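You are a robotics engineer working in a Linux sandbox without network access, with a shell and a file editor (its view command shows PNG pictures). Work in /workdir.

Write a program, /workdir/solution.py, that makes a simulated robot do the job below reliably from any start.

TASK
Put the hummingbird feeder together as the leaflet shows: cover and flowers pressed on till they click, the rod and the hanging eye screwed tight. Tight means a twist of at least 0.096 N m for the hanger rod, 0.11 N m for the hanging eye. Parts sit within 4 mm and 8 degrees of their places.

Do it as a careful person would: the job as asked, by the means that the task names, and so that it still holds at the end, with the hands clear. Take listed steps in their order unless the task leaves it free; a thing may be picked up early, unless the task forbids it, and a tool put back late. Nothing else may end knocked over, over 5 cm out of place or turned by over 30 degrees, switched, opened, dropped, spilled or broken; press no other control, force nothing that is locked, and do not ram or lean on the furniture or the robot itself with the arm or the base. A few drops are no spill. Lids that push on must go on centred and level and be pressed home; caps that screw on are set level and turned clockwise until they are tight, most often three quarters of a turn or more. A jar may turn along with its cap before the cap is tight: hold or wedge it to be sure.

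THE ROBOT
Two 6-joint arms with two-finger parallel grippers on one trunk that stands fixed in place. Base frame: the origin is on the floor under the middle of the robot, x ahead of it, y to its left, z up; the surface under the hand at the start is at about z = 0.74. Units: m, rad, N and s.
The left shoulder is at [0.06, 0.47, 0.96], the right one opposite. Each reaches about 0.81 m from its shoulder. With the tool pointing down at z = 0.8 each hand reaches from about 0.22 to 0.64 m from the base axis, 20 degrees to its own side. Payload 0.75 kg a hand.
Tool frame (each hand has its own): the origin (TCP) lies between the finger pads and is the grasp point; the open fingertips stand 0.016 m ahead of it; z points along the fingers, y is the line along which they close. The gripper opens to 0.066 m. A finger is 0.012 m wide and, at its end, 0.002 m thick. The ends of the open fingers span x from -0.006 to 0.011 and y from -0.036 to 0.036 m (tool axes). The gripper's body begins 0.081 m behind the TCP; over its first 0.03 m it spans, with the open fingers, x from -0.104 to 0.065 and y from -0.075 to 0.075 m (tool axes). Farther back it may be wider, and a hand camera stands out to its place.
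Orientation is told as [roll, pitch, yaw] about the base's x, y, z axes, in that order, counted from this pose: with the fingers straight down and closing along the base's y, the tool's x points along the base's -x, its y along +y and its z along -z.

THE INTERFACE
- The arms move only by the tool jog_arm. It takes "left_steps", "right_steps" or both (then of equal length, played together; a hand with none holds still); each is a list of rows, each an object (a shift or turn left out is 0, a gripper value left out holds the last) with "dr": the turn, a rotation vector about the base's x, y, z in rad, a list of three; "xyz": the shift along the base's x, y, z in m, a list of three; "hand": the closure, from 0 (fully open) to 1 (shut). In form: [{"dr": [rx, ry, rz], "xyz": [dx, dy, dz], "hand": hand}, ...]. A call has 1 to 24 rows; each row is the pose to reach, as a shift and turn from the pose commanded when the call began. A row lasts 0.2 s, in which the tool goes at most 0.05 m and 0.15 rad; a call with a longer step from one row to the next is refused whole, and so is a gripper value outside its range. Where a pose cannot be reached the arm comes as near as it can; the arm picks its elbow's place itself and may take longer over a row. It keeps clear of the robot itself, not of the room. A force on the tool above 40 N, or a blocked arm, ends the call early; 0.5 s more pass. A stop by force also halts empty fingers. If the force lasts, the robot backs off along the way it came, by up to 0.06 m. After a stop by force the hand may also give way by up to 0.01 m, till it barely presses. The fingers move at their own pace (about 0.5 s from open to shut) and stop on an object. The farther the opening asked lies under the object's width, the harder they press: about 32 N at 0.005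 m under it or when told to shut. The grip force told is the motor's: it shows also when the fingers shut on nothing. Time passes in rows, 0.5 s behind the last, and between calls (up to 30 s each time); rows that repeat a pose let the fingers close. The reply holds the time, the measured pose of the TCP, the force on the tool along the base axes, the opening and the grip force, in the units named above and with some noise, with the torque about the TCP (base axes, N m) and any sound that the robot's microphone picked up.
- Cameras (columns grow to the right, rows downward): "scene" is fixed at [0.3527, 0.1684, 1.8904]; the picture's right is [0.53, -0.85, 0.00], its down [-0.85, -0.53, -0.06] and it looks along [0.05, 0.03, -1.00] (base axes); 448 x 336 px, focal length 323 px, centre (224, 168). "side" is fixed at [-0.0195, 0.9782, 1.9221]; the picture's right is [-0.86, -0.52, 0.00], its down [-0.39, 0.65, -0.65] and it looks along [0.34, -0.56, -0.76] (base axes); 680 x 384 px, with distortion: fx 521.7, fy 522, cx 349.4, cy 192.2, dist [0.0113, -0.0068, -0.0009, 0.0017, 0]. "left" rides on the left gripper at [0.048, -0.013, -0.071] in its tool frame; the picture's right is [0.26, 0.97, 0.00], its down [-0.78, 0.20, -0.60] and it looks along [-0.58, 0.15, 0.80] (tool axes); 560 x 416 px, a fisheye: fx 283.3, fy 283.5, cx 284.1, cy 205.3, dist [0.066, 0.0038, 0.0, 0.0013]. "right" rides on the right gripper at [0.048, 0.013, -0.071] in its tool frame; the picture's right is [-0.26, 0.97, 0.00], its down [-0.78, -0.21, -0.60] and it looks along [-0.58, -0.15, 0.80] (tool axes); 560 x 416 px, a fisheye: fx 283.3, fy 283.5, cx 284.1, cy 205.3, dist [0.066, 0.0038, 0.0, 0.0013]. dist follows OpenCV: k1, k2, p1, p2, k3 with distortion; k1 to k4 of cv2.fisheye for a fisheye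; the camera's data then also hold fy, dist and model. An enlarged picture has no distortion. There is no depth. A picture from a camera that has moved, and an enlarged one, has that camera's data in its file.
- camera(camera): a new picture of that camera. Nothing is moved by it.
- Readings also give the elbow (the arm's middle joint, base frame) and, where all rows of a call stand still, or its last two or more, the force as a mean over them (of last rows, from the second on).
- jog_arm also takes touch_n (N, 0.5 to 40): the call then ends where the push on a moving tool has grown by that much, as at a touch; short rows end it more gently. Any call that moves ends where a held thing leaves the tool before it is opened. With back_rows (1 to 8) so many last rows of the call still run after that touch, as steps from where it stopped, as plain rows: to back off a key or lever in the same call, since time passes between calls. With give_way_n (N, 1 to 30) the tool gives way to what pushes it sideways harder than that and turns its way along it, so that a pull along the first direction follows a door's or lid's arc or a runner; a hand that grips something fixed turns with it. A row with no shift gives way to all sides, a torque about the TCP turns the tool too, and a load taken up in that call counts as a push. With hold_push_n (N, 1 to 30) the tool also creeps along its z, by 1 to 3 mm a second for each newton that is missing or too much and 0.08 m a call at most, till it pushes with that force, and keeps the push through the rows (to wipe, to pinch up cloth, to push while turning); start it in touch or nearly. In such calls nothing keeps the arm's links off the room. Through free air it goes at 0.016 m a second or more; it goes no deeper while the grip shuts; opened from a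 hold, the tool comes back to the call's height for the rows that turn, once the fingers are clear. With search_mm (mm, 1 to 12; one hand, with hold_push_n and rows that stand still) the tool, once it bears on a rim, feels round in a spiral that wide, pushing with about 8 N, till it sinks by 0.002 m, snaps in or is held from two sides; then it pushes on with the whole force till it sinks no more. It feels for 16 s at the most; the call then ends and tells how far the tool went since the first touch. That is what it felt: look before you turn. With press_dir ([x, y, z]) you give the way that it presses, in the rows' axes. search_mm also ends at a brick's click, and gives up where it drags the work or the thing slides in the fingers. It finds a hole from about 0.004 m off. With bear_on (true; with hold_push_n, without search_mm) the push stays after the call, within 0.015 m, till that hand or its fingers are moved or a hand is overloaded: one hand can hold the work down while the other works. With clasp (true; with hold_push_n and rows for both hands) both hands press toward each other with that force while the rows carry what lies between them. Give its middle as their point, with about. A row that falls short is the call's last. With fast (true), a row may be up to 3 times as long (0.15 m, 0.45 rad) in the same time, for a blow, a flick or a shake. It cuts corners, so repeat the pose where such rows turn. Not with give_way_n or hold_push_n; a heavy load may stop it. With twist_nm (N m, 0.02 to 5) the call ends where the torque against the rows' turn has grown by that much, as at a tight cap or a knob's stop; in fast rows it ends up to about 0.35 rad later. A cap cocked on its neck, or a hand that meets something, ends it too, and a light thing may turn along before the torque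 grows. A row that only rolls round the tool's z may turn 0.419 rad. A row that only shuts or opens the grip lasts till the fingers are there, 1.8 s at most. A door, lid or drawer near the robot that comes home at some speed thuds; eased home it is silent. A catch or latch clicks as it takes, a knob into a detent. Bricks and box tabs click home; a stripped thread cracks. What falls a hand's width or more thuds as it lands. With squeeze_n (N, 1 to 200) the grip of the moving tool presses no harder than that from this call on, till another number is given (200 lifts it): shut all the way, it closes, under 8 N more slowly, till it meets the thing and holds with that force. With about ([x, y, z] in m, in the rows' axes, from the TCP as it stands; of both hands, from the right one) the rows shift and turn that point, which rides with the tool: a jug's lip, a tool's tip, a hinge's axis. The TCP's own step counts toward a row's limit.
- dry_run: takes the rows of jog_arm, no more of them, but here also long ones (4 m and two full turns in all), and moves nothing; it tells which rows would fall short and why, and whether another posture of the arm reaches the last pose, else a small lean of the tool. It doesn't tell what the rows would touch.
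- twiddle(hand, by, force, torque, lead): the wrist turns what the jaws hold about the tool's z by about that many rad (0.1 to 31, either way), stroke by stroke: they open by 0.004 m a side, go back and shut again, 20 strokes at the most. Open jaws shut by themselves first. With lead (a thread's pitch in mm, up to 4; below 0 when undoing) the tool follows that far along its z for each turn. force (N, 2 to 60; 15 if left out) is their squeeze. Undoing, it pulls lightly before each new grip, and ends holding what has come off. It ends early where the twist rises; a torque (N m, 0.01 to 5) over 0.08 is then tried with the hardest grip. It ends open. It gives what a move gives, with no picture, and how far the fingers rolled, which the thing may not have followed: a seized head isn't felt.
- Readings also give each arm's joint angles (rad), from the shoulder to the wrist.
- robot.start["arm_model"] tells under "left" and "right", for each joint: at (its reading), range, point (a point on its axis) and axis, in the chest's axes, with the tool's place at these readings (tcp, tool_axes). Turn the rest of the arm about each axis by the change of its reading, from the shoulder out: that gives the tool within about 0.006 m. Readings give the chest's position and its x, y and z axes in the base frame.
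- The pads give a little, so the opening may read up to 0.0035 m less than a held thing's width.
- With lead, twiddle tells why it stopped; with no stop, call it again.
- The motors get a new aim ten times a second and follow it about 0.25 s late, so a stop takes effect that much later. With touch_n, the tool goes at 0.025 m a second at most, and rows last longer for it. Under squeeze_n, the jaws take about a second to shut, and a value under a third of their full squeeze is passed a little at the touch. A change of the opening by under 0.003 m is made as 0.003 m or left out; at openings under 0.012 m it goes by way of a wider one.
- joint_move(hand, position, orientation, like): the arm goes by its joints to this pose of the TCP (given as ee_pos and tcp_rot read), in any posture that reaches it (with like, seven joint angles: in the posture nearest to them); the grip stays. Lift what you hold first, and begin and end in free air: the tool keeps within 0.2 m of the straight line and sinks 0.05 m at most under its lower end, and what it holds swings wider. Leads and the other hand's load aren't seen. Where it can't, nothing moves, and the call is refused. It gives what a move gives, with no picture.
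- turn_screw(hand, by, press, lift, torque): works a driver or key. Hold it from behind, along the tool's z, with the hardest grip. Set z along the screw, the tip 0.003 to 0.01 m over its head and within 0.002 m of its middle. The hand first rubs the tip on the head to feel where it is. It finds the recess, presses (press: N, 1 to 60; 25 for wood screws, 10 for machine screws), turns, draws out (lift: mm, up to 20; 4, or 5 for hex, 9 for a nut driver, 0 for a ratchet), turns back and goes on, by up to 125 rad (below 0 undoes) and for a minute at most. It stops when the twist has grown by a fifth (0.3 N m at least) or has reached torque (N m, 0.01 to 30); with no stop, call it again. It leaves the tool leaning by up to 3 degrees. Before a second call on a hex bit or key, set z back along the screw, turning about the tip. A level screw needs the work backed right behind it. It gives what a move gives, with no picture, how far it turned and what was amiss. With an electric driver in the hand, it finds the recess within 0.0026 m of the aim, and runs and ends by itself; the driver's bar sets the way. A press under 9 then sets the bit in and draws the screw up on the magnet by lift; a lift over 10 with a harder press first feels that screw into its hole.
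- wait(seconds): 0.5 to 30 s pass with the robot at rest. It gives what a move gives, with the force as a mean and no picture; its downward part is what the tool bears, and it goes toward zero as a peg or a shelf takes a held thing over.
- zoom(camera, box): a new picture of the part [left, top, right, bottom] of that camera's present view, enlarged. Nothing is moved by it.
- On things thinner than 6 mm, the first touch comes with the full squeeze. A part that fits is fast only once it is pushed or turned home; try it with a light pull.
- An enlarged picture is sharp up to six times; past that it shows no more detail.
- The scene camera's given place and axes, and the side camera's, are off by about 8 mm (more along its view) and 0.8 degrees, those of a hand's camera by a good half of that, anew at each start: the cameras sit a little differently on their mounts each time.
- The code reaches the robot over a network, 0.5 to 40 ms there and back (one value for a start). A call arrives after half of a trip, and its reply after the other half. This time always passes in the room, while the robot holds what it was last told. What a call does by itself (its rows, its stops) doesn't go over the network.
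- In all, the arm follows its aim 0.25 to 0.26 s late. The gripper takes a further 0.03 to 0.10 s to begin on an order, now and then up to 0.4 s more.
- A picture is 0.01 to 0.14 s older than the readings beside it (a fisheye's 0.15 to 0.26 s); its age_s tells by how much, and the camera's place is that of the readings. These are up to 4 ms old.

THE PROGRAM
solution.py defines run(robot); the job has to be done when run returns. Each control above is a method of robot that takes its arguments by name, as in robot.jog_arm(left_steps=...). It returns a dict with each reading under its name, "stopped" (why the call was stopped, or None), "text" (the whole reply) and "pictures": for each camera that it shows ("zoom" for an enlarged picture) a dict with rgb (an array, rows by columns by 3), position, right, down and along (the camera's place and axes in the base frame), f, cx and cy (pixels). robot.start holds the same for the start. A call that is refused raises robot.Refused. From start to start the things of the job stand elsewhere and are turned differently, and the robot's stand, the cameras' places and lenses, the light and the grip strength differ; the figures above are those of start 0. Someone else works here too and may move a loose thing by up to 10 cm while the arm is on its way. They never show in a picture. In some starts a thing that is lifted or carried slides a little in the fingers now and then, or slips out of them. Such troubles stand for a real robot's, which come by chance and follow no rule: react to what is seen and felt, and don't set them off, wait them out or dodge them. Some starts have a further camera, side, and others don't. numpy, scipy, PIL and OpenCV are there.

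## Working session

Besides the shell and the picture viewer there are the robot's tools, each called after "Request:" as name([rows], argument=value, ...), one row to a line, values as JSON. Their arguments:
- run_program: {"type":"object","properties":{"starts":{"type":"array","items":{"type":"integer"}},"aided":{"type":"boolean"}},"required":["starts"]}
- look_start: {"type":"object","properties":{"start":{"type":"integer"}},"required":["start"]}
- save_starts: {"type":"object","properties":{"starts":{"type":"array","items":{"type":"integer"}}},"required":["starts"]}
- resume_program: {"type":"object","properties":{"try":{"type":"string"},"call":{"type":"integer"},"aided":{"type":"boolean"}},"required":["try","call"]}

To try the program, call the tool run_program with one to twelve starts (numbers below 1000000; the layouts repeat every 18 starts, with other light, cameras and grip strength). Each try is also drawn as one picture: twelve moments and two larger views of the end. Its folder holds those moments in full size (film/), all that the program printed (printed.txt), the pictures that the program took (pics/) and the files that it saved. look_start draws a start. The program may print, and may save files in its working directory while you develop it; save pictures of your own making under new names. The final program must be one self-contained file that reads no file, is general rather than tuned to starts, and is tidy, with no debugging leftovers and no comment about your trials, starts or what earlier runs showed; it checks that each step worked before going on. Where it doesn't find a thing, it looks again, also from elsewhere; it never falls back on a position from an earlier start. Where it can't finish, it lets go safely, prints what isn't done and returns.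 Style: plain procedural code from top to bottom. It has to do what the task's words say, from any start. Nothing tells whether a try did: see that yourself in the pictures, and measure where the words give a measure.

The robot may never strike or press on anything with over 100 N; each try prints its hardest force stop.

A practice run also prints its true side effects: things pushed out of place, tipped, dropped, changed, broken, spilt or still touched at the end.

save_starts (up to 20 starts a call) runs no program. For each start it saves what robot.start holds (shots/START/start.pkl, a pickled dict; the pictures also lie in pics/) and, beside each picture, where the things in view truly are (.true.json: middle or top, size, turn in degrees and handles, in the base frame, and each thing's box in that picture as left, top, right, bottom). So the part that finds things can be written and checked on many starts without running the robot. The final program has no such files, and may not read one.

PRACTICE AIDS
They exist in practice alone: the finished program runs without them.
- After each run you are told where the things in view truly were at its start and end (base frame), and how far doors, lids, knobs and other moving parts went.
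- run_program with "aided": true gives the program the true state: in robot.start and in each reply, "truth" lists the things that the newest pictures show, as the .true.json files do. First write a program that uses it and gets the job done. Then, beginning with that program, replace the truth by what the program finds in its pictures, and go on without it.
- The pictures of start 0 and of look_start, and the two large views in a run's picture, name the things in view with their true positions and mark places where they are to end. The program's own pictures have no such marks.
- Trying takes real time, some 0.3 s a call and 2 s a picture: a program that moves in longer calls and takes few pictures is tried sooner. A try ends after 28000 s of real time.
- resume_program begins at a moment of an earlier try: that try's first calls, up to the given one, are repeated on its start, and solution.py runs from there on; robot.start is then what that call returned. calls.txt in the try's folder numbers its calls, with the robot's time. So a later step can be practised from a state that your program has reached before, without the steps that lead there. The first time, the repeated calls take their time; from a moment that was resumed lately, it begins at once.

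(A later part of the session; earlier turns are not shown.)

```bash
cd /workdir; cat src/35_fit.py src/40_find.py
```

```text
# ---------------------------------------------------------------- fitting outlines

CONTRAST = dict(red=(1, -1, 0), gold=(0, 1, -1), clear=(-1, 0, 1))
DARK = 0.24
GAMMA = 2.2


def find_edges(view, colour, places, ways, reach):
    """Search across an outline for the edge of a material: its offset in pixels, and whether it was found."""
    offsets = np.arange(-reach - 3, reach + 3.1, 0.5)
    colours = sample(balanced(view), places[:, None] + ways[:, None] * offsets[:, None])
    share = colour_share(colours, colour)
    tint = np.log(colours + 0.06) @ np.float32(CONTRAST[colour])
    count = len(offsets) - 12

    def mean(values, first, last):
        return sum(values[:, k:k + count] for k in range(first, last)) / (last - first)

    if reach > 3:
        score = mean(share, 1, 6) - mean(share, 7, 12)
        good = score > 0.45
        score = score - 0.25 * np.abs(offsets[6:-6]) / reach
    else:
        step = mean(tint, 2, 6) - mean(tint, 7, 11)
        peak = np.pad((step[:, 1:-1] >= step[:, :-2]) & (step[:, 1:-1] >= step[:, 2:]), ((0, 0), (1, 1)))
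        good = peak & (step > (0.05 if colour == 'clear' else 0.12)) & (mean(share, 9, 13) < 0.4)
        score = good * (1 + np.minimum(step, 0.4) - 0.1 * np.abs(offsets[6:-6]))
    if colour == 'red':
        good &= mean(colour_share(colours, 'gold'), 9, 13) < 0.6
    rows, best = np.arange(len(places)), (score + good).argmax(axis=1)
    across = colours[rows[:, None], best[:, None] + np.arange(13)] ** GAMMA
    inner, outer = across[:, 1:3].mean(axis=1), across[:, 10:12].mean(axis=1)
    change = inner - outer - 0.6 * (inner - outer).mean(axis=1, keepdims=True)
    cover = ((across[:, 2:11] - outer[:, None]) * change[:, None]).sum(axis=2)
    cover /= np.maximum(((inner - outer) * change).sum(axis=1, keepdims=True), 1e-5)
    found = good[rows, best] & (outer.max(axis=1) > DARK ** GAMMA)
    return offsets[best + 6] + 0.5 * (np.clip(cover, 0, 1).sum(axis=1) - 4.5), found


def match(view, kind, pose, reach, camera=None):
    """Lay a part's outline on a picture: how far its edges lie off, and how a twist of the part would move them."""
    seen = inverse(view['pose'] if camera is None else camera) @ pose
    shape = KINDS[kind]
    size = view['f'] * max(shape.radius, shape.height / 3) / np.linalg.norm(seen[:3, 3])
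    points, normals = outline(kind, inverse(seen)[:3, 3], int(np.clip(5 * size, 40, 700)))
    X = apply(seen, points)
    places = pixels(view, X)
    ways = (pixels(view, X + 1e-5 * normals @ seen[:3, :3].T) - places) / 1e-5
    keep = (X[:, 2] > 0.02) & np.all((places > 5) & (places < np.array(view['rgb'].shape[1::-1]) - 6), axis=1)
    if view['camera'] in SIDES:
        keep &= ~behind_fingers(view, X)
    total = max(keep.sum(), 0.3 * len(keep))
    if not keep.any():
        return SimpleNamespace(off=np.zeros(0), effect=np.zeros((0, 6)), total=total, absent=0)
    places, scale, ways = places[keep], np.linalg.norm(ways[keep], axis=1), unit(ways[keep])
    off, found = find_edges(view, shape.colour, places, ways, reach)
    inside = sample(balanced(view), places[:, None] - ways[:, None] * [[2], [5]])
    material = np.max([colour_share(inside, colour) for colour in {shape.colour, 'red', 'gold'}], axis=(0, 2))
    absent = ~found & (material < 0.2) & (inside[:, 0].max(axis=1) > 1.5 * DARK)
    points, normals = apply(pose, points[keep]), normals[keep] @ pose[:3, :3].T
    effect = np.c_[np.cross(points, normals), normals] * scale[:, None]
    return SimpleNamespace(off=off[found], effect=effect[found], total=total, absent=absent.sum(),places=places,found=found,local=apply(inverse(pose),points)[found],normal=(normals@pose[:3,:3])[found],scale=scale[found])


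def weights(off, reach):
    return 1 / (1 + (off / (0.25 * reach)) ** 2) / (0.5 * reach) ** 2


def fit(views, kind, pose, spread, reaches, pivot=None):
    """Move a part from pose, as far as spread allows about pivot's axes or its own, until its outline fits.

    Gives the pose and a score: the share of the outline that is seen, less the share that is plainly not there."""
    x, prior = np.zeros(6), np.diag(np.asarray(spread, float) ** -2)
    pivot = pose if pivot is None else pivot

    def pose_of(y):
        return pivot @ twist(y) @ inverse(pivot) @ pose
    for reach in reaches:
        matches = [match(view, kind, pose_of(x), reach) for view in views]
        off = np.concatenate([m.off for m in matches])
        effect = np.vstack([m.effect for m in matches]) @ twist_jacobian(pose_of, x)
        weight, step = weights(0.3 * off, reach), np.zeros(6)
        for _ in range(5):
            step = np.linalg.solve(effect.T * weight @ effect + prior, effect.T * weight @ off - prior @ x)
            weight = weights(off - effect @ step, reach)
        x = x + step
    confirmed = np.sum(np.abs(off - effect @ step) < 1.0)
    return pose_of(x), (confirmed - sum(m.absent for m in matches)) / max(1, sum(m.total for m in matches))


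# ---------------------------------------------------------------- finding the parts from above

AREA_LOW, AREA_HIGH = np.array([0.22, -0.45]), np.array([0.82, 0.76])
COUNTS = dict(ring=1, cover=1, bowl=1, moat=1, rod=1, flower=5, eye=1)
BANDS = dict(ring=(89, 93, 97, 103), cover=(0, 62, 70, 76), bowl=(0, 58, 68, 76), moat=(0, 22, 30, 35),
             flower=(0, 12, 18, 22), eye=(0, 8, 20, 24))
TRAY_HALF = np.array([0.165, 0.14])
RIM = 0.011
MAP_LEVEL = TRAY + 0.011
EDGE_MARGIN = 50


def scene_views():
    square = 0.17 * corners((-1, -1, 0), (1, 1, 0))
    return [close_view('scene', square + (x, y, TRAY)) for x in (0.39, 0.65) for y in (-0.3, 0.0, 0.3, 0.6)]


def map_point(cell, height):
    return np.array([*(AREA_LOW + np.asarray(cell) * MM), height])


def map_cells(points):
    return np.round((np.asarray(points)[..., :2] - AREA_LOW) / MM).astype(int)


def grown(mask, cells):
    return cv2.distanceTransform((~mask).astype(np.uint8), cv2.DIST_L2, 5) <= cells


def footprint(points):
    mask = np.zeros(map_cells(AREA_HIGH), np.uint8)
    return cv2.fillConvexPoly(mask, cv2.convexHull(map_cells(points)[:, ::-1].astype(np.int32)), 1) > 0


def tray_distance(tray, points):
    """How far points lie outside a tray's edge; below 0 within it."""
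    return (np.abs(apply(inverse(tray), points)[..., :2]) - TRAY_HALF).max(axis=-1)


def find_trays(image):
    white = cv2.resize(colour_share(image, 'white'), None, fx=0.5, fy=0.5, interpolation=cv2.INTER_AREA)
    grid = np.moveaxis(np.mgrid[-125:126, -125:126, :1], 0, -1)[:, :, 0] * 2 * MM
    yaws, scores = np.radians(np.arange(-20, 21, 2)), []
    for yaw in yaws:
        off = tray_distance(frame(turn(UP * yaw)), grid)
        inner, outer = (off < 0) & (off > -0.015), (off > 0) & (off < 0.015)
        scores.append(cv2.filter2D(white, -1, inner / inner.sum() - outer / outer.sum(), borderType=cv2.BORDER_CONSTANT))
    scores, trays = np.array(scores), []
    while len(trays) < 2 and scores.max() > 0.4:
        k, row, column = np.unravel_index(scores.argmax(), scores.shape)
        trays.append(frame(turn(UP * yaws[k]), map_point((2 * row + 0.5, 2 * column + 0.5), TABLE)))
        scores[:, max(0, row - 130):row + 130, max(0, column - 130):column + 130] = 0
    return trays


def support(point):
    """The height of the table or tray under a point."""
    return TRAY if any(tray_distance(tray, point) < -0.003 for tray in world.trays) else TABLE


def map_table(views):
    """Note how much flat room there is at each cell, and points on the trays' rims and on foreign things."""
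    image = top_view(views, AREA_LOW, AREA_HIGH, TRAY + 0.004)
    world.trays = find_trays(image)
    grid = np.moveaxis(np.mgrid[:image.shape[0], :image.shape[1], :1], 0, -1)[:, :, 0] * MM + (*AREA_LOW, TABLE)
    off = np.min([tray_distance(tray, grid) for tray in world.trays] + [np.ones(image.shape[:2])], axis=0)
    wood = (image[..., 0] > 0.7) & (image[..., 2] < 0.86 * image[..., 0]) & (image[..., 1] > 0.7 * image[..., 0])
    labels = cv2.connectedComponents((~grown(~wood, 3)).astype(np.uint8))[1]
    table = footprint(grid[(labels == np.bincount(labels[labels > 0]).argmax()) | (off < 0)][::7])
    known = wood | (off < 0.012)
    for part in world.parts:
        known |= grown(footprint(apply(part.pose, KINDS[part.kind].cloud)), 16)
    depth = cv2.distanceTransform((table & ~known).astype(np.uint8), cv2.DIST_L2, 5) * MM
    foreign, rim = depth > 0.012, (off < 0.002) & (off > -0.009)
    world.bare = table & ~grown(foreign, 12)
    level = world.bare & ~rim & ~grown(~table, EDGE_MARGIN)
    world.room = cv2.distanceTransform(np.pad(level, 1).astype(np.uint8), cv2.DIST_L2, 5)[1:-1, 1:-1] * MM
    world.fixed = np.vstack([(grid + RIM * UP)[::3, ::3][rim[::3, ::3]],
                             (grid + 2.5 * depth[..., None] * UP)[::6, ::6][foreign[::6, ::6]]])


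def round_spots(share, kind, count):
    """The cells of the map that look most like a round part of this kind."""
    first, last, out_first, out_last = BANDS[kind]
    radius = np.hypot(*np.mgrid[-out_last:out_last + 1, -out_last:out_last + 1])
    inner, outer = (radius >= first) & (radius <= last), (radius >= out_first) & (radius <= out_last)
    score = cv2.filter2D(share, -1, inner / inner.sum() - outer / outer.sum())
    spots = []
    while len(spots) < count and score.max() > 0.35:
        spots.append(np.unravel_index(score.argmax(), score.shape))
        cv2.circle(score, (int(spots[-1][1]), int(spots[-1][0])), last + 8, 0, -1)
    return spots


def lying_pose(kind, middle, angle):
    """A part on its side, its top toward angle."""
    R = turn(UP * angle) @ turn([0, np.pi / 2, 0])
    return frame(R, middle - R[:, 2] * KINDS[kind].height / 2)


def rod_guesses(share):
    brass = cv2.blur(share, (3, 3)) > 0.3
    labels = cv2.connectedComponents(grown(brass, 11).astype(np.uint8))[1] * brass
    guesses = []
    for label in np.flatnonzero(np.bincount(labels.ravel()) > 400)[1:]:
        cells = np.argwhere(labels == label)
        way = np.linalg.eigh(np.cov(cells.T))[1][:, 1]
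        along = (cells - cells.mean(axis=0)) @ way
        if 100 < np.ptp(along) < 180:
            middle = map_point(cells.mean(axis=0) + way * (along.max() + along.min()) / 2, TRAY + 0.009)
            guesses.append([lying_pose('rod', middle, np.arctan2(way[1], way[0]) + flip) for flip in (0, np.pi)])
    return guesses


def upright_guesses(share, kind, lift):
    period = dict(ring=0.4, cover=0.4, flower=0.4, eye=1.0).get(kind)
    yaws = np.arange(6) * period * np.pi / 6 if period else [0.0]
    return [[frame(turn(UP * yaw), map_point(spot, support(map_point(spot, 0)) + lift)) for yaw in yaws]
            for spot in round_spots(share, kind, COUNTS[kind] + 2)]


def best_view(views, point):
    return max(views, key=lambda view: np.minimum(project(view, point), view['rgb'].shape[1::-1] - project(view, point)).min())


def resting_spread(pose, height=0.0006):
    """How a part that stands or lies on a level top may differ from a guess, about its own axes."""
    level = np.abs(pose[2, :3]) > 0.7
    return np.r_[np.where(level, 0.3, 0.003), np.where(level, height, 0.01)]


def new_part(kind, pose, astray=False):
    return SimpleNamespace(kind=kind, pose=pose, astray=astray, seated=False, hole=None, to_go=0.0, tight=False)


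def map_without(views, known):
    """The top view from one camera's pictures, with the known parts blacked out."""
    camera, image = views[0]['pose'][:3, 3], top_view(views, AREA_LOW, AREA_HIGH, MAP_LEVEL)
    for part in known:
        rays = apply(part.pose, KINDS[part.kind].cloud) - camera
        image[grown(footprint(camera + rays * (MAP_LEVEL - camera[2]) / rays[:, 2:]), 4)] = 0
    return image


def detect(views, wanted, known=(), lift=0.0):
    """Find so many parts of each kind in the scene camera's pictures, beside the known ones."""
    image = map_without(views, known)
    shares = {colour: colour_share(image, colour) for colour in CONTRAST}
    found = []
    for kind in [kind for kind in COUNTS if wanted.get(kind)]:
        share = shares[KINDS[kind].colour]
        fits = []
        for guesses in rod_guesses(share) if kind == 'rod' else upright_guesses(share, kind, lift):
            view = best_view(views, guesses[0][:3, 3])
            fits.append(max((fit([view], kind, pose, resting_spread(pose), (8, 5, 3, 2, 2)) for pose in guesses),
                            key=lambda result: result[1]))
        note('detect', kind, [round(score, 2) for _, score in fits])
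        for pose, score in sorted(fits, key=lambda result: -result[1])[:wanted[kind]]:
            if score > 0.15:
                found.append(new_part(kind, pose))
                share[footprint(apply(pose, KINDS[kind].cloud))] = 0
    return found


def the(kind):
    for part in world.parts:
        if part.kind == kind:
            return part
    raise Trouble(f'the {kind} is not to be seen')


def seated(kind=None):
    return [part for part in world.parts if part.seated and kind in (None, part.kind)]


def loose(kind):
    return [part for part in world.parts if not part.seated and part.kind == kind]
```

```bash
cd /workdir; cat src/50_calib.py src/60_plan.py
```

```text
# ---------------------------------------------------------------- learning the arms' and cameras' errors

ARM_SPREAD = np.repeat([0.04, 0.015, 0.01, 0.008, 0.005], [6, 3, 3, 3, 3])
SHOT_SPREAD = np.repeat([0.002, 0.0004], 3)
SCENE_SPREAD = np.repeat([0.015, 0.012], 3)


def looking_pose(side, target, axes, distance):
    """The tool's pose at which its camera has target in the clear part of its picture."""
    camera = target - axes @ unit(np.array([-0.28, 0.0, 1.0])) * distance
    return frame(axes, camera - axes @ world.arms[side].mount[:3, 3])


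def survey_poses(side, count):
    """Poses that look at the parts and differ so much that the arm's errors can be told apart."""
    places = lambda *kinds: [part.pose[:3, 3] for part in world.parts if part.kind in kinds]
    cover, flowers = middle(the('cover')), np.mean(places('flower', 'eye'), axis=0)
    targets = [(cover + flowers) / 2, flowers, cover] + places('ring' if side == 'left' else 'moat')
    cloud, random, choices = obstacles(), np.random.default_rng(0), []
    for _ in range(4000):
        yaw, lean, roll = random.uniform((-np.pi, -0.6, -0.5), (np.pi, 0.8, 0.5))
        T = looking_pose(side, targets[random.integers(len(targets))], tool_axes(yaw, lean) @ turn([roll, 0, 0]),
                         random.uniform(0.19, 0.27))
        q = joints_for(side, T)
        if (len(choices) < 150 and within_limits(q + 0.1) and within_limits(q - 0.2) and abs(q[3]) < 1.3
                and clearance(T, OPEN, cloud) > 0.06):
            camera = inverse(true_camera(side, q))
            effect = twist_jacobian(lambda errors: camera @ true_camera(side, q, errors), np.zeros(18))
            choices.append((T, q, effect * ARM_SPREAD / SHOT_SPREAD[:, None]))
    known, chosen = np.eye(18), []
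    for _ in range(count):
        best = max(range(len(choices)), key=lambda k: np.linalg.slogdet(known + choices[k][2].T @ choices[k][2])[1])
        known += choices[best][2].T @ choices[best][2]
        chosen.append(choices.pop(best)[:2])
    poses, here = [], joints(side)
    while chosen:
        T, here = chosen.pop(int(np.argmin([np.abs(q - here).sum() for _, q in chosen])))
        poses.append(T)
    return poses


def rough_aim(view):
    """The turn of a hand's camera that lays the known parts best over their colours in its picture."""
    turns = np.radians(np.mgrid[-9:9.1:1.5, -9:9.1:1.5, -4:4.1:4].reshape(3, -1).T)
    matrices, score = Rotation.from_rotvec(turns).as_matrix(), -0.5 * np.linalg.norm(turns, axis=1)
    for colour in ('red', 'gold'):
        share = cv2.GaussianBlur(colour_share(balanced(view), colour), (0, 0), 3)
        for part in [part for part in world.parts if KINDS[part.kind].colour == colour]:
            cloud = KINDS[part.kind].cloud
            points = apply(inverse(view['pose']) @ part.pose, cloud[::len(cloud) // 30])
            score = score + np.sqrt(KINDS[part.kind].radius / 0.014) * sample(share, pixels(view, points @ matrices)).mean(axis=1)
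    return np.r_[turns[score.argmax()], 0, 0, 0]


def adjust(views, parts, reaches):
    """Fit the errors of the arms and the scene camera, and the parts' places, to all pictures at once."""
    spreads = dict(left=ARM_SPREAD, right=ARM_SPREAD, scene=SCENE_SPREAD)
    values = dict(left=world.arms['left'].errors, right=world.arms['right'].errors, scene=world.scene_errors)
    origins = [part.pose for part in parts]
    for k, part in enumerate(parts):
        spreads[k], values[k] = resting_spread(part.pose) * (1, 1, 1, 2, 2, 1), np.zeros(6)
        if part.kind == 'flower':
            spreads[k][:2] = 0.05
    for k, view in enumerate(views):
        spreads['shot', k], values['shot', k] = SHOT_SPREAD, view['aim']
    ends = np.cumsum([len(value) for value in values.values()])
    slots = {key: np.arange(end - len(values[key]), end) for key, end in zip(values, ends)}
    x = np.concatenate(list(values.values()))
    for reach in reaches:
        prior = np.concatenate([spreads[key] * (1e-3 if isinstance(key, tuple) and views[key[1]]['camera'] == 'scene' else
                                                max(1, reach - 3) if isinstance(key, tuple) else 1) for key in values]) ** -2
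        H, b = np.diag(prior), -prior * x
        effects = [twist_jacobian(lambda y: origin @ twist(y), x[slots[k]]) for k, origin in enumerate(origins)]
        for n, view in enumerate(views):
            own = np.r_[slots[view['camera']], slots['shot', n]]

            def camera_at(y):
                return camera_pose(view, y[:-6]) @ twist(y[-6:])
            camera, moved = camera_at(x[own]), twist_jacobian(camera_at, x[own])
            view['support'] = 0
            for k, part in enumerate(parts):
                m = match(view, part.kind, origins[k] @ twist(x[slots[k]]), reach, camera)
                if len(m.off) < max(10, m.absent):
                    continue
                weight = weights(m.off * (0.5 if reach > 3 else 1), reach) * 0.5
                J, columns = m.effect @ np.c_[-moved, effects[k]], np.r_[own, slots[k]]
                H[np.ix_(columns, columns)] += J.T * weight @ J
                b[columns] += J.T * weight @ m.off
                view['support'] += np.sum(np.abs(m.off) < 0.7)
        x = x + np.linalg.solve(H, b)
    world.scene_errors = x[slots['scene']]
    for side in SIDES:
        world.arms[side].errors = x[slots[side]]
    for k, part in enumerate(parts):
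        part.pose = origins[k] @ twist(x[slots[k]])
    for k, view in enumerate(views):
        view['aim'], view['pose'] = x[slots['shot', k]], camera_pose(view)


def look_over_table():
    """Park the arms and find the feeder and the loose parts with the scene camera."""
    for side in SIDES:
        withdraw(side)
    views = scene_views()
    if 'scene' not in world.white:
        world.white['scene'] = white_of(np.vstack([view['rgb'] for view in views]))
        world.trays = find_trays(top_view(views, AREA_LOW, AREA_HIGH, TRAY + 0.004))
    if seated():
        mark = (seated('ring') or seated('bowl'))[0]
        found = detect(views, {mark.kind: 1}, lift=mark.pose[2, 3] - support(middle(mark)))
        if not found:
            raise Trouble('the feeder is not to be seen')
        shift = (found[0].pose - mark.pose)[:3, 3] * (1, 1, 0)
        note('feeder shift', 1000 * shift)
        for part in seated() if np.linalg.norm(shift) > 0.005 else []:
            part.pose, world.feeder_moved = shifted(part.pose, shift), True
    found = detect(views, {kind: COUNTS[kind] - len(seated(kind)) for kind in COUNTS}, seated())
    world.parts = seated() + [part for part in found if all(gap(middle(part), doubt) > 0.015 for doubt in world.doubts)]
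    world.doubts = []
    note('TABLE', [(part.kind, (1000 * middle(part)[:2]).round().astype(int).tolist()) for part in world.parts if not part.seated], views=views)
    return views


def learn_errors():
    """Look at the parts from many poses and work out where the hands and cameras truly are."""
    views = look_over_table()
    for _ in range(3):
        map_table(views)
        marks = [part for part in world.parts if part.kind != 'bowl']
        for view in views:
            view['aim'] = np.zeros(6)
        for side in SIDES:
            shots = []
            for T in survey_poses(side, 12):
                travel(side, T, margin=0.04)
                shots.append(wide_view(side))
            withdraw(side)
            world.white[side] = white_of(np.vstack([view['rgb'] for view in shots]))
            for batch in (shots[:2], shots[2:5], shots[5:]):
                for view in batch:
                    view['pose'] = camera_pose(view)
                    view['aim'] = rough_aim(view)
                views += batch
                adjust(views, marks, (12, 9, 6, 4, 3))
        adjust(views, marks, (3, 2, 2, 2))
        world.trays = find_trays(top_view(views[:8], AREA_LOW, AREA_HIGH, TRAY + 0.004))
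        note('survey', np.array([v['support'] for v in views[8:]]), np.degrees(np.std([v['aim'][:3] for v in views[8:]],0)))
        views = look_over_table()
        if all(any(part.kind == mark.kind and gap(middle(part), middle(mark)) < 0.005 for part in world.parts)
               for mark in marks):
            break
    map_table(views)


# ---------------------------------------------------------------- planning grips

STEEP = (-50, -45, -40, -30, -20, -10, 0, 10, 20, 30, 40, 45, 50, 55)
ASLANT = (-50, -45, -40, 40, 45, 50, 55)
# For each way that a part may rest: the height of the grip on it, how far the fingertips' lowest corner reaches past
# that, the width there (all in mm), and the tool's leans from the part's axis (degrees).
HOLDS = {('bowl', 'upright'): (26, 9, 17.4, STEEP[3:10]),
         ('ring', 'upright'): (7.3, 4.5, 4.5, (0,)),
         ('cover', 'upright'): (21, 7, 32, STEEP),
         ('flower', 'upright'): (20, 8, 26.3, STEEP),
         ('flower', 'lying'): (20, 6.5, 26.3, ASLANT),
         ('flower', 'inverted'): (11, 6.5, 21.7, [180 - lean for lean in ASLANT]),
         ('rod', 'lying'): (46, 4.3, 18, (-90, -80, -70, -60, -55, -50, -45)),
         ('moat', 'upright'): (13, 8, 50, STEEP),
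         ('moat', 'lying'): (13, 8, 50, ASLANT),
         ('moat', 'inverted'): (8, 8, 50, [180 - lean for lean in ASLANT]),
         ('eye', 'upright'): (11, 7, 17.6, STEEP),
         ('eye', 'lying'): (27.3, 4, 29.6, ASLANT)}
GRIP_YAWS = dict(eye=(90, 270), flower=range(18, 360, 36), ring=range(54, 360, 72))
GAPE = 0.014
HOVER = 0.045


def attitude(pose):
    return 'upright' if pose[2, 2] > 0.7 else 'inverted' if pose[2, 2] < -0.7 else 'lying'


def grip_leans(part):
    return np.radians(HOLDS.get((part.kind, attitude(part.pose)), [()])[-1])


def grip_at(part, yaw, lean, depth):
    """The tool's pose in the part's axes, and the part's width there; a depth under 1 is a shallower grip."""
    height, past, width = np.array(HOLDS[part.kind, attitude(part.pose)][:3]) * (1, depth, 1) * MM
    R = tool_axes(yaw, lean)
    slender = part.kind in ('rod', 'eye') and attitude(part.pose) == 'lying'
    down = (np.sign(lean) * heading(yaw) if slender else np.sign(R[2, 2]) * UP) @ R
    aside = np.tanh(10 * down[0]) * max(0, 0.0065 - past / (abs(down[0]) + down[2]))
    ahead = (past - (TIP_HALF - abs(aside)) * abs(down[0])) / down[2]
    point = height * UP + (0.092 * heading(yaw - np.pi / 2) if part.kind == 'ring' else 0)
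    centred = part.kind == 'eye' and not slender
    return SimpleNamespace(pose=frame(R, point + R @ (0 if centred else -TIP[0] - aside, 0, ahead - TIP[2])), width=width,
                           cost=2 * (1 - depth))


def pinch_at(part, yaw, lean):
    """A grip across the middle of a part however it lies, best along or across its axis."""
    R = part.pose[:3, :3].T @ tool_axes(yaw, lean)
    shape = KINDS[part.kind]
    across = shape.cloud @ R[:, 1]
    point = shape.height / 2 * UP
    point = point + R[:, 1] * ((across.max() + across.min()) / 2 - point @ R[:, 1])
    return SimpleNamespace(pose=frame(R, point + R @ (-TIP[0], 0, 0.004 - TIP[2])), width=np.ptp(across),
                           cost=abs(np.sin(2 * np.arccos(R[2, 1]))))


def grips(part, lean):
    """The grips with this lean from the part's axis; with no lean, pinches from above."""
    if lean is None:
        pinches = [pinch_at(part, yaw, lean) for yaw in np.radians(np.arange(0, 360, 10)) for lean in (-0.3, 0, 0.3, 0.6)]
        return [pinch for pinch in pinches if pinch.width + GAPE < OPEN]
    if attitude(part.pose) == 'lying':
        yaws = np.arctan2(part.pose[2, 1], part.pose[2, 0]) + np.radians(np.r_[-20:21:5, 160:201:5])
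    else:
        yaws = np.radians(GRIP_YAWS.get(part.kind, range(0, 360, 15)))
    return [grip_at(part, yaw, lean, depth) for yaw in yaws for depth in (1, 0.6)]


def posture_cost(side, T, width, cloud, wrist=0.0):
    """How awkward it is to come down to the pose T and close the fingers there to width; inf where it cannot be done."""
    cost, lean = 0.0, angle_between(T[:3, 2], -UP)
    for height in (0, HOVER):
        q = joints_for(side, shifted(T, height * UP))
        if lean > 1.1 or not within_limits(q):
            return np.inf
        cost = max(cost, 0.3 * abs(q[3]) + 1.5 * max(0, 0.9 - q[2]) + 1.5 * max(0, 0.7 - q[4]))
    room = min(clearance(shifted(T, height * UP), min(width + gape, OPEN), cloud)
               for height, gape in ((0, 0), (0, GAPE), (0.015, GAPE), (0.03, GAPE)))
    cost += sum(gap(T[:3, 3], failed[:3, 3]) < 0.02 and turn_between(T, failed) < 0.5 for failed in world.failed)
    cost += 0.06 * abs(q[5] - wrist) + 0.7 * lean ** 2 + 0.15 * lean
    return cost + 40 * max(0, 0.01 - room) if room > 0.0015 else np.inf


def cheapest(choices):
    return min(choices, key=lambda choice: choice[0], default=(np.inf, None))


def best_pick(side, part, lean, cloud):
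    return cheapest((posture_cost(side, part.pose @ grip.pose, grip.width, cloud) + grip.cost, grip)
                    for grip in grips(part, lean))


def best_drop(side, kind, grip, seat, cloud, wrist):
    """The cost, and the part's pose, for setting it on a seat, turned there as suits the arm."""
    if attitude(seat) == 'lying' and kind != 'eye':
        spin = np.arctan2(seat[2, 1], seat[2, 0]) - np.arctan2(-grip.pose[1, 2], -grip.pose[0, 2])
        seat = seat @ frame(turn(UP * spin))
    centre = frame(None, apply(seat, (0, 0, KINDS[kind].height / 2)))
    poses = [centre @ frame(turn(UP * yaw)) @ inverse(centre) @ seat for yaw in np.radians(np.arange(0, 360, 12))]
    return cheapest((posture_cost(side, pose @ grip.pose, grip.width - 0.002, cloud, wrist), pose) for pose in poses)


def plan_move(part, seats, leans):
    """The cheapest way to take the part to one of the seats, or None."""
    cloud, best = obstacles(part), SimpleNamespace(cost=np.inf)
    picks = [(*best_pick(side, part, lean, cloud), side, lean) for side in SIDES for lean in leans]
    for cost, grip, side, lean in sorted(picks, key=lambda pick: pick[0]):
        for key, seat in seats.items():
            if cost < best.cost:
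                more, place = best_drop(side, part.kind, grip, seat, cloud, joints_for(side, part.pose @ grip.pose)[5])
                if cost + more < best.cost:
                    best = SimpleNamespace(cost=cost + more, side=side, lean=lean, key=key, place=place)
    return best if np.isfinite(best.cost) else None


def plan_home(part, seats):
    """The plan for taking a part straight to the feeder; the eye has to be held from right above to be turned."""
    return plan_move(part, seats, [lean for lean in grip_leans(part) if lean == 0 or part.kind != 'eye'])


# ---------------------------------------------------------------- choosing places

def free_spots(part, room, apart):
    """Level places with so much room from rims and edges, and so far apart from the other parts."""
    spots = AREA_LOW + np.argwhere(world.room[::10, ::10] > room) * 10 * MM
    for other in world.parts:
        if other is not part:
            axis = apply(other.pose, np.linspace(0, KINDS[other.kind].height, 8)[:, None] * UP)
            distance = np.linalg.norm(spots[:, None] - axis[:, :2], axis=2).min(axis=1)
            spots = spots[distance > KINDS[other.kind].radius + apart]
    return spots


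def shoulder_gap(side, spots):
    return np.linalg.norm(spots[..., :2] - world.arms[side].shoulder[:2], axis=-1)


def nearer_side(point):
    return min(SIDES, key=lambda side: shoulder_gap(side, point))


def resting_at(kind, spot, R):
    """The pose, with the axes R, in which a part rests with its middle over the spot."""
    shape = KINDS[kind]
    height = support(np.r_[spot, 0]) - (shape.cloud @ R[2]).min()
    return frame(R, (*(spot - R[:2, 2] * shape.height / 2), height))


def righted(part):
    """The axes that a tipped part is given next: an inverted one is first laid on its side."""
    tilt = 90 if part.kind == 'rod' else 0 if attitude(part.pose) != 'inverted' else 80 if part.kind == 'flower' else 90
    return turn([0, np.radians(tilt), 0])


def site_cost(spots):
    """The left arm has to stand upright over the feeder; the right one should reach it as well as may be."""
    return shoulder_gap('right', spots) + 10 * np.maximum(0, np.abs(shoulder_gap('left', spots) - 0.45) - 0.06)


def handy_spots(part, side):
    """Free places for a part, within easy reach of this arm and of the left one; no two are close together."""
    radius = max(KINDS[part.kind].radius, KINDS[part.kind].height / 2)
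    spots = free_spots(part, radius + 0.015, radius + 0.035)
    chosen = []
    for spot in spots[np.argsort(np.maximum(*[np.abs(shoulder_gap(arm, spots) - 0.4) for arm in ('left', side)]))]:
        if len(chosen) < 16 and all(gap(spot, other) > 0.03 for other in chosen):
            chosen.append(spot)
    return chosen


def plan_relay(part, seats):
    """The plan for first putting a part down elsewhere, righted if that can be done, or None."""
    start, plans = part.pose, []
    for axes, leans in ((righted(part), grip_leans(part)), (start[:3, :3], [None] * part.astray)):
        for count, spot in enumerate(handy_spots(part, nearer_side(middle(part)))):
            plan = plan_move(part, {0: resting_at(part.kind, spot, axes)}, leans)
            if plan:
                part.pose = plan.place
                onward = plan_home(part, seats)
                part.pose = start
                plans.append((plan.cost + (onward.cost if onward else 5), plan))
            if count >= 3 and cheapest(plans)[0] < 5:
                break
        if plans:
            break
    return cheapest(plans)[1]
```

```bash
cd /workdir; cat src/63_look.py src/66_handle.py
```

```text
# ---------------------------------------------------------------- looking at parts from near by

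def box_of(part, margin):
    cloud = KINDS[part.kind].cloud
    return apply(part.pose, corners(cloud.min(axis=0) - margin, cloud.max(axis=0) + margin))


def reaches(view, part, off):
    """Ever shorter search lengths for a part that may lie so far off."""
    reach = off * view['f'] / np.linalg.norm(middle(part) - view['pose'][:3, 3])
    return [r for r in (40, 28, 20, 14, 10, 7, 5) if r < reach] + [5, 3, 3, 2, 2]


def locate(view, part, spread, off, pivot, turns=(), drops=()):
    """Fit a part that may lie so far off; where it fits badly, try it also lower and turned about the pivot."""
    best = part.pose, -1.0
    for spin, drop in product([(0, 0, 0), *turns], [0, *drops]):
        if best[1] < 0.55:
            start = shifted(pivot @ frame(turn(spin)) @ inverse(pivot) @ part.pose, -drop * UP)
            fits = [fit([view], part.kind, start, spread, reaches(view, part, far), pivot) for far in (0.4 * off, off)]
            best = max(best, *fits, key=lambda result: result[1])
    note('locate', part.kind, round(best[1], 2), 1000 * (best[0] - part.pose)[:3, 3], np.degrees(turn_vector(best[0][:3, :3] @ part.pose[:3, :3].T)), view=view, parts=[(part.kind, best[0])])
    return best


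def look_at(side, part):
    """See exactly where a loose part rests."""
    tilt, height = (0.1, 0.001) if part.astray else (0.003, 2e-5)
    turns = [(0, 0, -0.4), (0, 0, 0.4)] * (part.kind == 'flower' and not part.astray)
    pose, score = locate(close_view(side, box_of(part, 0.008)), part, (tilt, tilt, 0.3, 0.01, 0.01, height), 0.005,
                         frame(None, middle(part)), turns)
    if score < (0.15 if part.astray else 0.25):
        world.doubts.append(middle(part))
        raise Trouble(f'the {part.kind} is not as it was')
    part.pose = pose


def look_in_hand(side, part, *more):
    """See how the part sits in the fingers; gives the picture, which also holds the points in more."""
    part.pose = tool(side) @ inverse(part.grip.pose)
    if part.kind == 'ring':
        view, spread = wide_view(side), (0.05, 0.05, 0.1, 0.002, 0.0005, 0.002)
        turns = [(0, 0, -0.1), (0, 0, 0.1), (0.1, 0, 0), (-0.1, 0, 0), (0.2, 0, 0), (-0.2, 0, 0)]
    else:
        view, spread = close_view(side, np.vstack([box_of(part, 0.006), *more])), (0.02, 0.08, 0.1, 0.002, 0.0005, 0.002)
        turns = [(0, angle, 0) for angle in (-0.25, 0.25, -0.5, 0.5)]
    hand = true_tool(side, view['joints'])
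    pose, score = locate(view, part, spread, 0.005, hand @ frame(None, 0.7 * TIP), turns, (0.005, 0.01))
    if score < 0.12:
        raise Trouble(f'the {part.kind} is not to be seen in the fingers')
    part.pose, part.grip.pose = pose, inverse(pose) @ hand
    return view


def feeder_base():
    """The part of the feeder that tells best where it stands."""
    return (seated('cover') or seated('bowl'))[0]


def look_at_feeder(view, mark, off, least=0.02):
    """Find the feeder in a picture by one of its parts; gives that part's pose as this very picture has it."""
    before, tilt = mark.pose, min(0.01, 2.5 * off)
    turns = [(0, 0, spin) for spin in (-0.25, 0.25, -0.5, 0.5)] * (mark.kind == 'cover' and off > 0.006)
    seen, score = locate(view, mark, (tilt, tilt, 0.05, 2 * off, 2 * off, 0.15 * tilt), off, before, turns)
    if score < least:
        raise Trouble('the feeder is not where it was')
    if score < 0.18:
        return before
    spin = turn_vector(seen[:3, :3] @ before[:3, :3].T) * UP * (mark.kind == 'cover')
    move = frame(turn(spin), (*seen[:2, 3], before[2, 3])) @ frame(None, -before[:3, 3])
    for part in seated():
        part.pose = move @ part.pose
    return seen


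def viewpoints(side, point, distance, count):
    """Poses that look at a point: the first from right above, the others from as different sides as may be."""
    cloud, choices, chosen = obstacles(), [], []
    for yaw in np.radians(np.arange(0, 360, 20)):
        for lean in (-0.27, -0.7, 0.25):
            T = looking_pose(side, point, tool_axes(yaw, lean), distance)
            q = joints_for(side, T)
            if within_limits(q + 0.03) and within_limits(q - 0.06) and abs(q[3]) < 1.3 and clearance(T, OPEN, cloud) > 0.025:
                choices.append((T, unit(point - apply(T, world.arms[side].mount[:3, 3])), 0.03 * abs(q[5]) + 0.05 * abs(q[3])))
    if len(choices) < count:
        raise Trouble(f'the {side} hand cannot look there')
    while len(chosen) < count:
        merits = [min([angle_between(ray, other[1]) for other in chosen] or [-angle_between(ray, -UP)]) - cost
                  for _, ray, cost in choices]
        chosen.append(choices.pop(int(np.argmax(merits))))
    return [T for T, _, _ in chosen]


def visit(side, poses):
    """Go through the poses with the open hand, and give a picture from each."""
    withdraw(SIDES[side == 'left'])
    set_opening(side, OPEN)
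    for T in poses:
        travel(side, T, margin=0.02)
        yield wide_view(side)


def look_down_on_feeder():
    base = feeder_base()
    withdraw('right')
    set_opening('left', OPEN)
    travel('left', viewpoints('left', middle(base), 0.19, 1)[0])
    look_at_feeder(close_view('left', box_of(base, 0.012)), base, 0.007, 0.25)


def look_round(kind, point):
    """Three pictures from different sides of where such a part may be."""
    side = nearer_side(point)
    return list(visit(side, viewpoints(side, point, 0.17 + 0.7 * KINDS[kind].radius + 0.2 * KINDS[kind].height, 3)))


# ---------------------------------------------------------------- finding a part that has dropped or tipped over

# the tilts at which a stray part may rest, in how many directions at most; the turn that leaves it alike, in how many steps
STRAYS = dict(bowl=((0, 10), 30, 360, 1), ring=((0, 12), 30, 72, 6), cover=((0, 12), 30, 72, 4),
              rod=((75, 90, 105), 24, 360, 1), moat=((0, 35, 65, 90, 115, 145, 180), 12, 360, 1),
              flower=((0, 40, 78, 110, 145, 180), 10, 72, 2), eye=((0, 40, 70, 95, 130, 180), 10, 180, 3))


def stray_axes(kind, tilts=None):
    usual, most, period, steps = STRAYS[kind]
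    axes = []
    for tilt in np.radians(tilts or usual):
        for way in np.linspace(0, 2 * np.pi, max(1, round(most * np.sin(tilt))), endpoint=False):
            axes += [turn(heading(way) * tilt) @ turn(UP * (way + np.radians(period * k / steps))) for k in range(steps)]
    return axes


def best_pose(views, kind, centres, axes):
    """The pose that fits the pictures best, starting from each of the axes at the likeliest of the centres."""
    shape = KINDS[kind]
    points = shape.cloud[::max(1, len(shape.cloud) // 150)] - shape.height / 2 * UP
    shares = [cv2.GaussianBlur(colour_share(balanced(view), shape.colour), (0, 0), 2) for view in views]
    fits = []
    for R in axes:
        hits = np.sum([np.sqrt(sample(share, project(view, centres[:, None] + points @ R.T)).mean(axis=1))
                       for share, view in zip(shares, views)], axis=0)
        centre = centres[hits.argmax()]
        fits.append(fit(views, kind, frame(R, centre - R[:, 2] * shape.height / 2), (0.3,) * 3 + (0.01,) * 3,
                        (14, 10, 7, 7, 5, 3, 3, 2, 2), frame(None, centre)))
    fits.sort(key=lambda result: -result[1])
    note('best_pose', kind, [round(f[1], 2) for f in fits[:6]], 1000 * apply(fits[0][0], (0, 0, shape.height / 2)), round(np.degrees(np.arccos(fits[0][0][2, 2]))))
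    for view in views: note('  seen', view=view, parts=[(kind, fits[0][0])])
    return fits[0]


def stray_spots(views, kind):
    """Where the pictures show a patch of the part's colour and size that no known part accounts for."""
    shape = KINDS[kind]
    known = [part for part in world.parts if KINDS[part.kind].colour == shape.colour and part.kind != 'ring']
    patches = (colour_share(map_without(views, known), shape.colour) > 0.5) & world.bare
    if kind in ('cover', 'moat'):
        patches = grown(~grown(~patches, 5), 5)
    labels = cv2.connectedComponents(grown(patches, 11 if kind == 'rod' else 4).astype(np.uint8))[1] * patches
    spots = []
    for label in np.flatnonzero(np.bincount(labels.ravel()) > 100)[1:]:
        cell, radius = cv2.minEnclosingCircle(np.argwhere(labels == label).astype(np.float32))
        spots.append((abs(np.log(radius * MM / max(shape.radius, shape.height / 2))), map_point(cell, MAP_LEVEL)))
    return [spot for misfit, spot in sorted(spots, key=lambda choice: choice[0])[:3] if misfit < 0.8]


def overviews():
    """Pictures of the table: first from the scene camera, then from the hands."""
    yield scene_views()
    for side, y in (('left', 0.15), ('right', -0.15), ('left', 0.45)):
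        yield list(visit(side, viewpoints(side, np.array([0.48, y, TABLE]), 0.33, 1)))


def search_for(kind):
    """Find a part that does not stand on the table as it should, however it lies."""
    for views in overviews():
        for spot in stray_spots(views, kind):
            ray = views[0]['pose'][:3, 3] - spot
            centres = spot + np.arange(-0.008, 0.06, 0.004)[:, None] * ray / ray[2]
            with suppress(Trouble):
                pose, score = best_pose(look_round(kind, centres[5]), kind, centres, stray_axes(kind))
                if score > 0.25:
                    world.parts.append(new_part(kind, pose, astray=True))
                    return
    print(f'A {kind} is not to be found')


# ---------------------------------------------------------------- taking, carrying and setting down

def lower(side, goal):
    """Go down to the pose goal in stages that the arm's springiness takes up; tells whether the tool got there."""
    for _ in range(10):
        depth = tool(side)[2, 3] - goal[2, 3]
        end = between(tool(side), goal, 0.008 / depth) if depth > 0.011 else goal
        line_to(side, end, 0.005)
        lag = tool(side)[2, 3] - end[2, 3]
        note('lower', round(1000 * depth, 1), 1000 * (tool(side) - end)[:3, 3], world.reading[side + '_force'])
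        if lag > (0.002 if world.reading[side + '_force'][2] > 5.5 else 0.005):
            return False
        if depth <= 0.011:
            return True
    return False


def press(side, force, **options):
    start = tool(side)
    reply = push(side, [dict(xyz=[0, 0, 0])] * 6, force, **options)
    note('press', force, options, 1000 * (tool(side) - start)[:3, 3], reply['stopped'], reply[side + '_force'], world.heard)


def holds(side, width, play=0.004):
    return opening(side) > 0.0012 and abs(opening(side) + 0.001 - width) < play


def check_grip(side, part):
    if not holds(side, part.grip.width):
        raise Trouble(f'the {part.kind} is not between the fingers')


def pick_grip(side, part, lean):
    cost, grip = best_pick(side, part, lean, obstacles(part))
    if not np.isfinite(cost):
        raise Trouble(f'the {side} hand cannot get at the {part.kind}')
    return grip


def take(side, part, lean):
    """Come down over a part, look at it once more, and close the fingers on it."""
    note('TAKE', part.kind, side, lean and round(np.degrees(lean)), 1000 * middle(part), attitude(part.pose))
    withdraw(SIDES[side == 'left'])
    set_opening(side, OPEN)
    travel(side, shifted(part.pose @ pick_grip(side, part, lean).pose, HOVER * UP))
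    look_at(side, part)
    part.grip = pick_grip(side, part, lean)
    goal = part.pose @ part.grip.pose
    set_opening(side, part.grip.width + GAPE)
    if turn_between(tool(side), goal) > 0.1:
        travel(side, shifted(goal, HOVER * UP))
    settle(side, shifted(goal, 0.015 * UP), 0.002)
    world.failed.append(goal)
    world.doubts.append(middle(part))
    lower(side, goal)
    if tool(side)[2, 3] > goal[2, 3] + 0.004:
        raise Trouble(f'the fingers met something beside the {part.kind}')
    settle(side, goal, 0.0012)
    set_opening(side, 0)
    note('grip', 1000 * (tool(side) - goal)[:3, 3], opening(side), part.grip.width)
    if not holds(side, part.grip.width, 0.012 if lean is None else 0.003):
        raise Trouble(f'the fingers missed the {part.kind}')
    world.failed.pop()
    world.doubts.pop()
    off = inverse(goal) @ tool(side)
    off[1, 3] = 0
    part.grip.pose, part.grip.width = part.grip.pose @ off, opening(side) + 0.001
    world.arms[side].load, part.rest = part, part.pose


def aimed(side, part, seat):
    """The tool's pose that puts the held part on the seat, turned about the upright as it is now."""
    centre = frame(None, (0, 0, KINDS[part.kind].height / 2))
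    offset = (tool(side) @ inverse(part.grip.pose))[:3, :3] @ seat[:3, :3].T
    yaw = np.arctan2(offset[1, 0] - offset[0, 1], offset[0, 0] + offset[1, 1])
    return frame(turn(UP * yaw) @ seat[:3, :3], (seat @ centre)[:3, 3]) @ inverse(centre) @ part.grip.pose


def carry_over(side, part, seat, height, wrist=None):
    """Bring the held part to a height over the seat; gives the pose that it will have there."""
    cost, place = best_drop(side, part.kind, part.grip, seat, obstacles(part), wrist or joints(side)[5])
    if not np.isfinite(cost):
        raise Trouble(f'the {side} hand cannot bring the {part.kind} to its place')
    goal = shifted(place @ part.grip.pose, height * UP)
    if gap(tool(side)[:3, 3], goal[:3, 3]) < 0.025 and turn_between(tool(side), goal) < 0.25 and tool(side)[2, 3] > goal[2, 3] - 0.006:
        line_to(side, goal)
    else:
        line_to(side, shifted(tool(side), 0.02 * UP), 0.01)
        travel(side, goal, part)
    check_grip(side, part)
    return place


def let_go(side, part):
    """Open the fingers on a part that rests, and draw them away."""
    set_opening(side, min(OPEN, part.grip.width + 0.012))
    world.arms[side].load = None
    away = -tool(side)[:3, 2] * 0.05 + 0.01 * UP if part.seated and part.kind == 'rod' else HOVER * UP
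    line_to(side, shifted(tool(side), away))


def set_down(side, part, place):
    """Put the held part on the table or a tray, and see where it has come to rest."""
    place = carry_over(side, part, place, 0.015)
    with suppress(Trouble):
        look_in_hand(side, part)
    if turn_between(tool(side), aimed(side, part, place)) > 0.08:
        place = carry_over(side, part, place, 0.015)
    goal = aimed(side, part, place)
    lower(side, shifted(goal, -0.003 * UP))
    check_grip(side, part)
    part.pose = shifted(goal @ inverse(part.grip.pose), (tool(side) - goal)[:3, 3] * (1, 1, 0))
    part.astray = abs(part.pose[2, 2] - (part.kind != 'rod')) > 0.001
    let_go(side, part)
    set_opening(side, OPEN)
    look_at(side, part)
```

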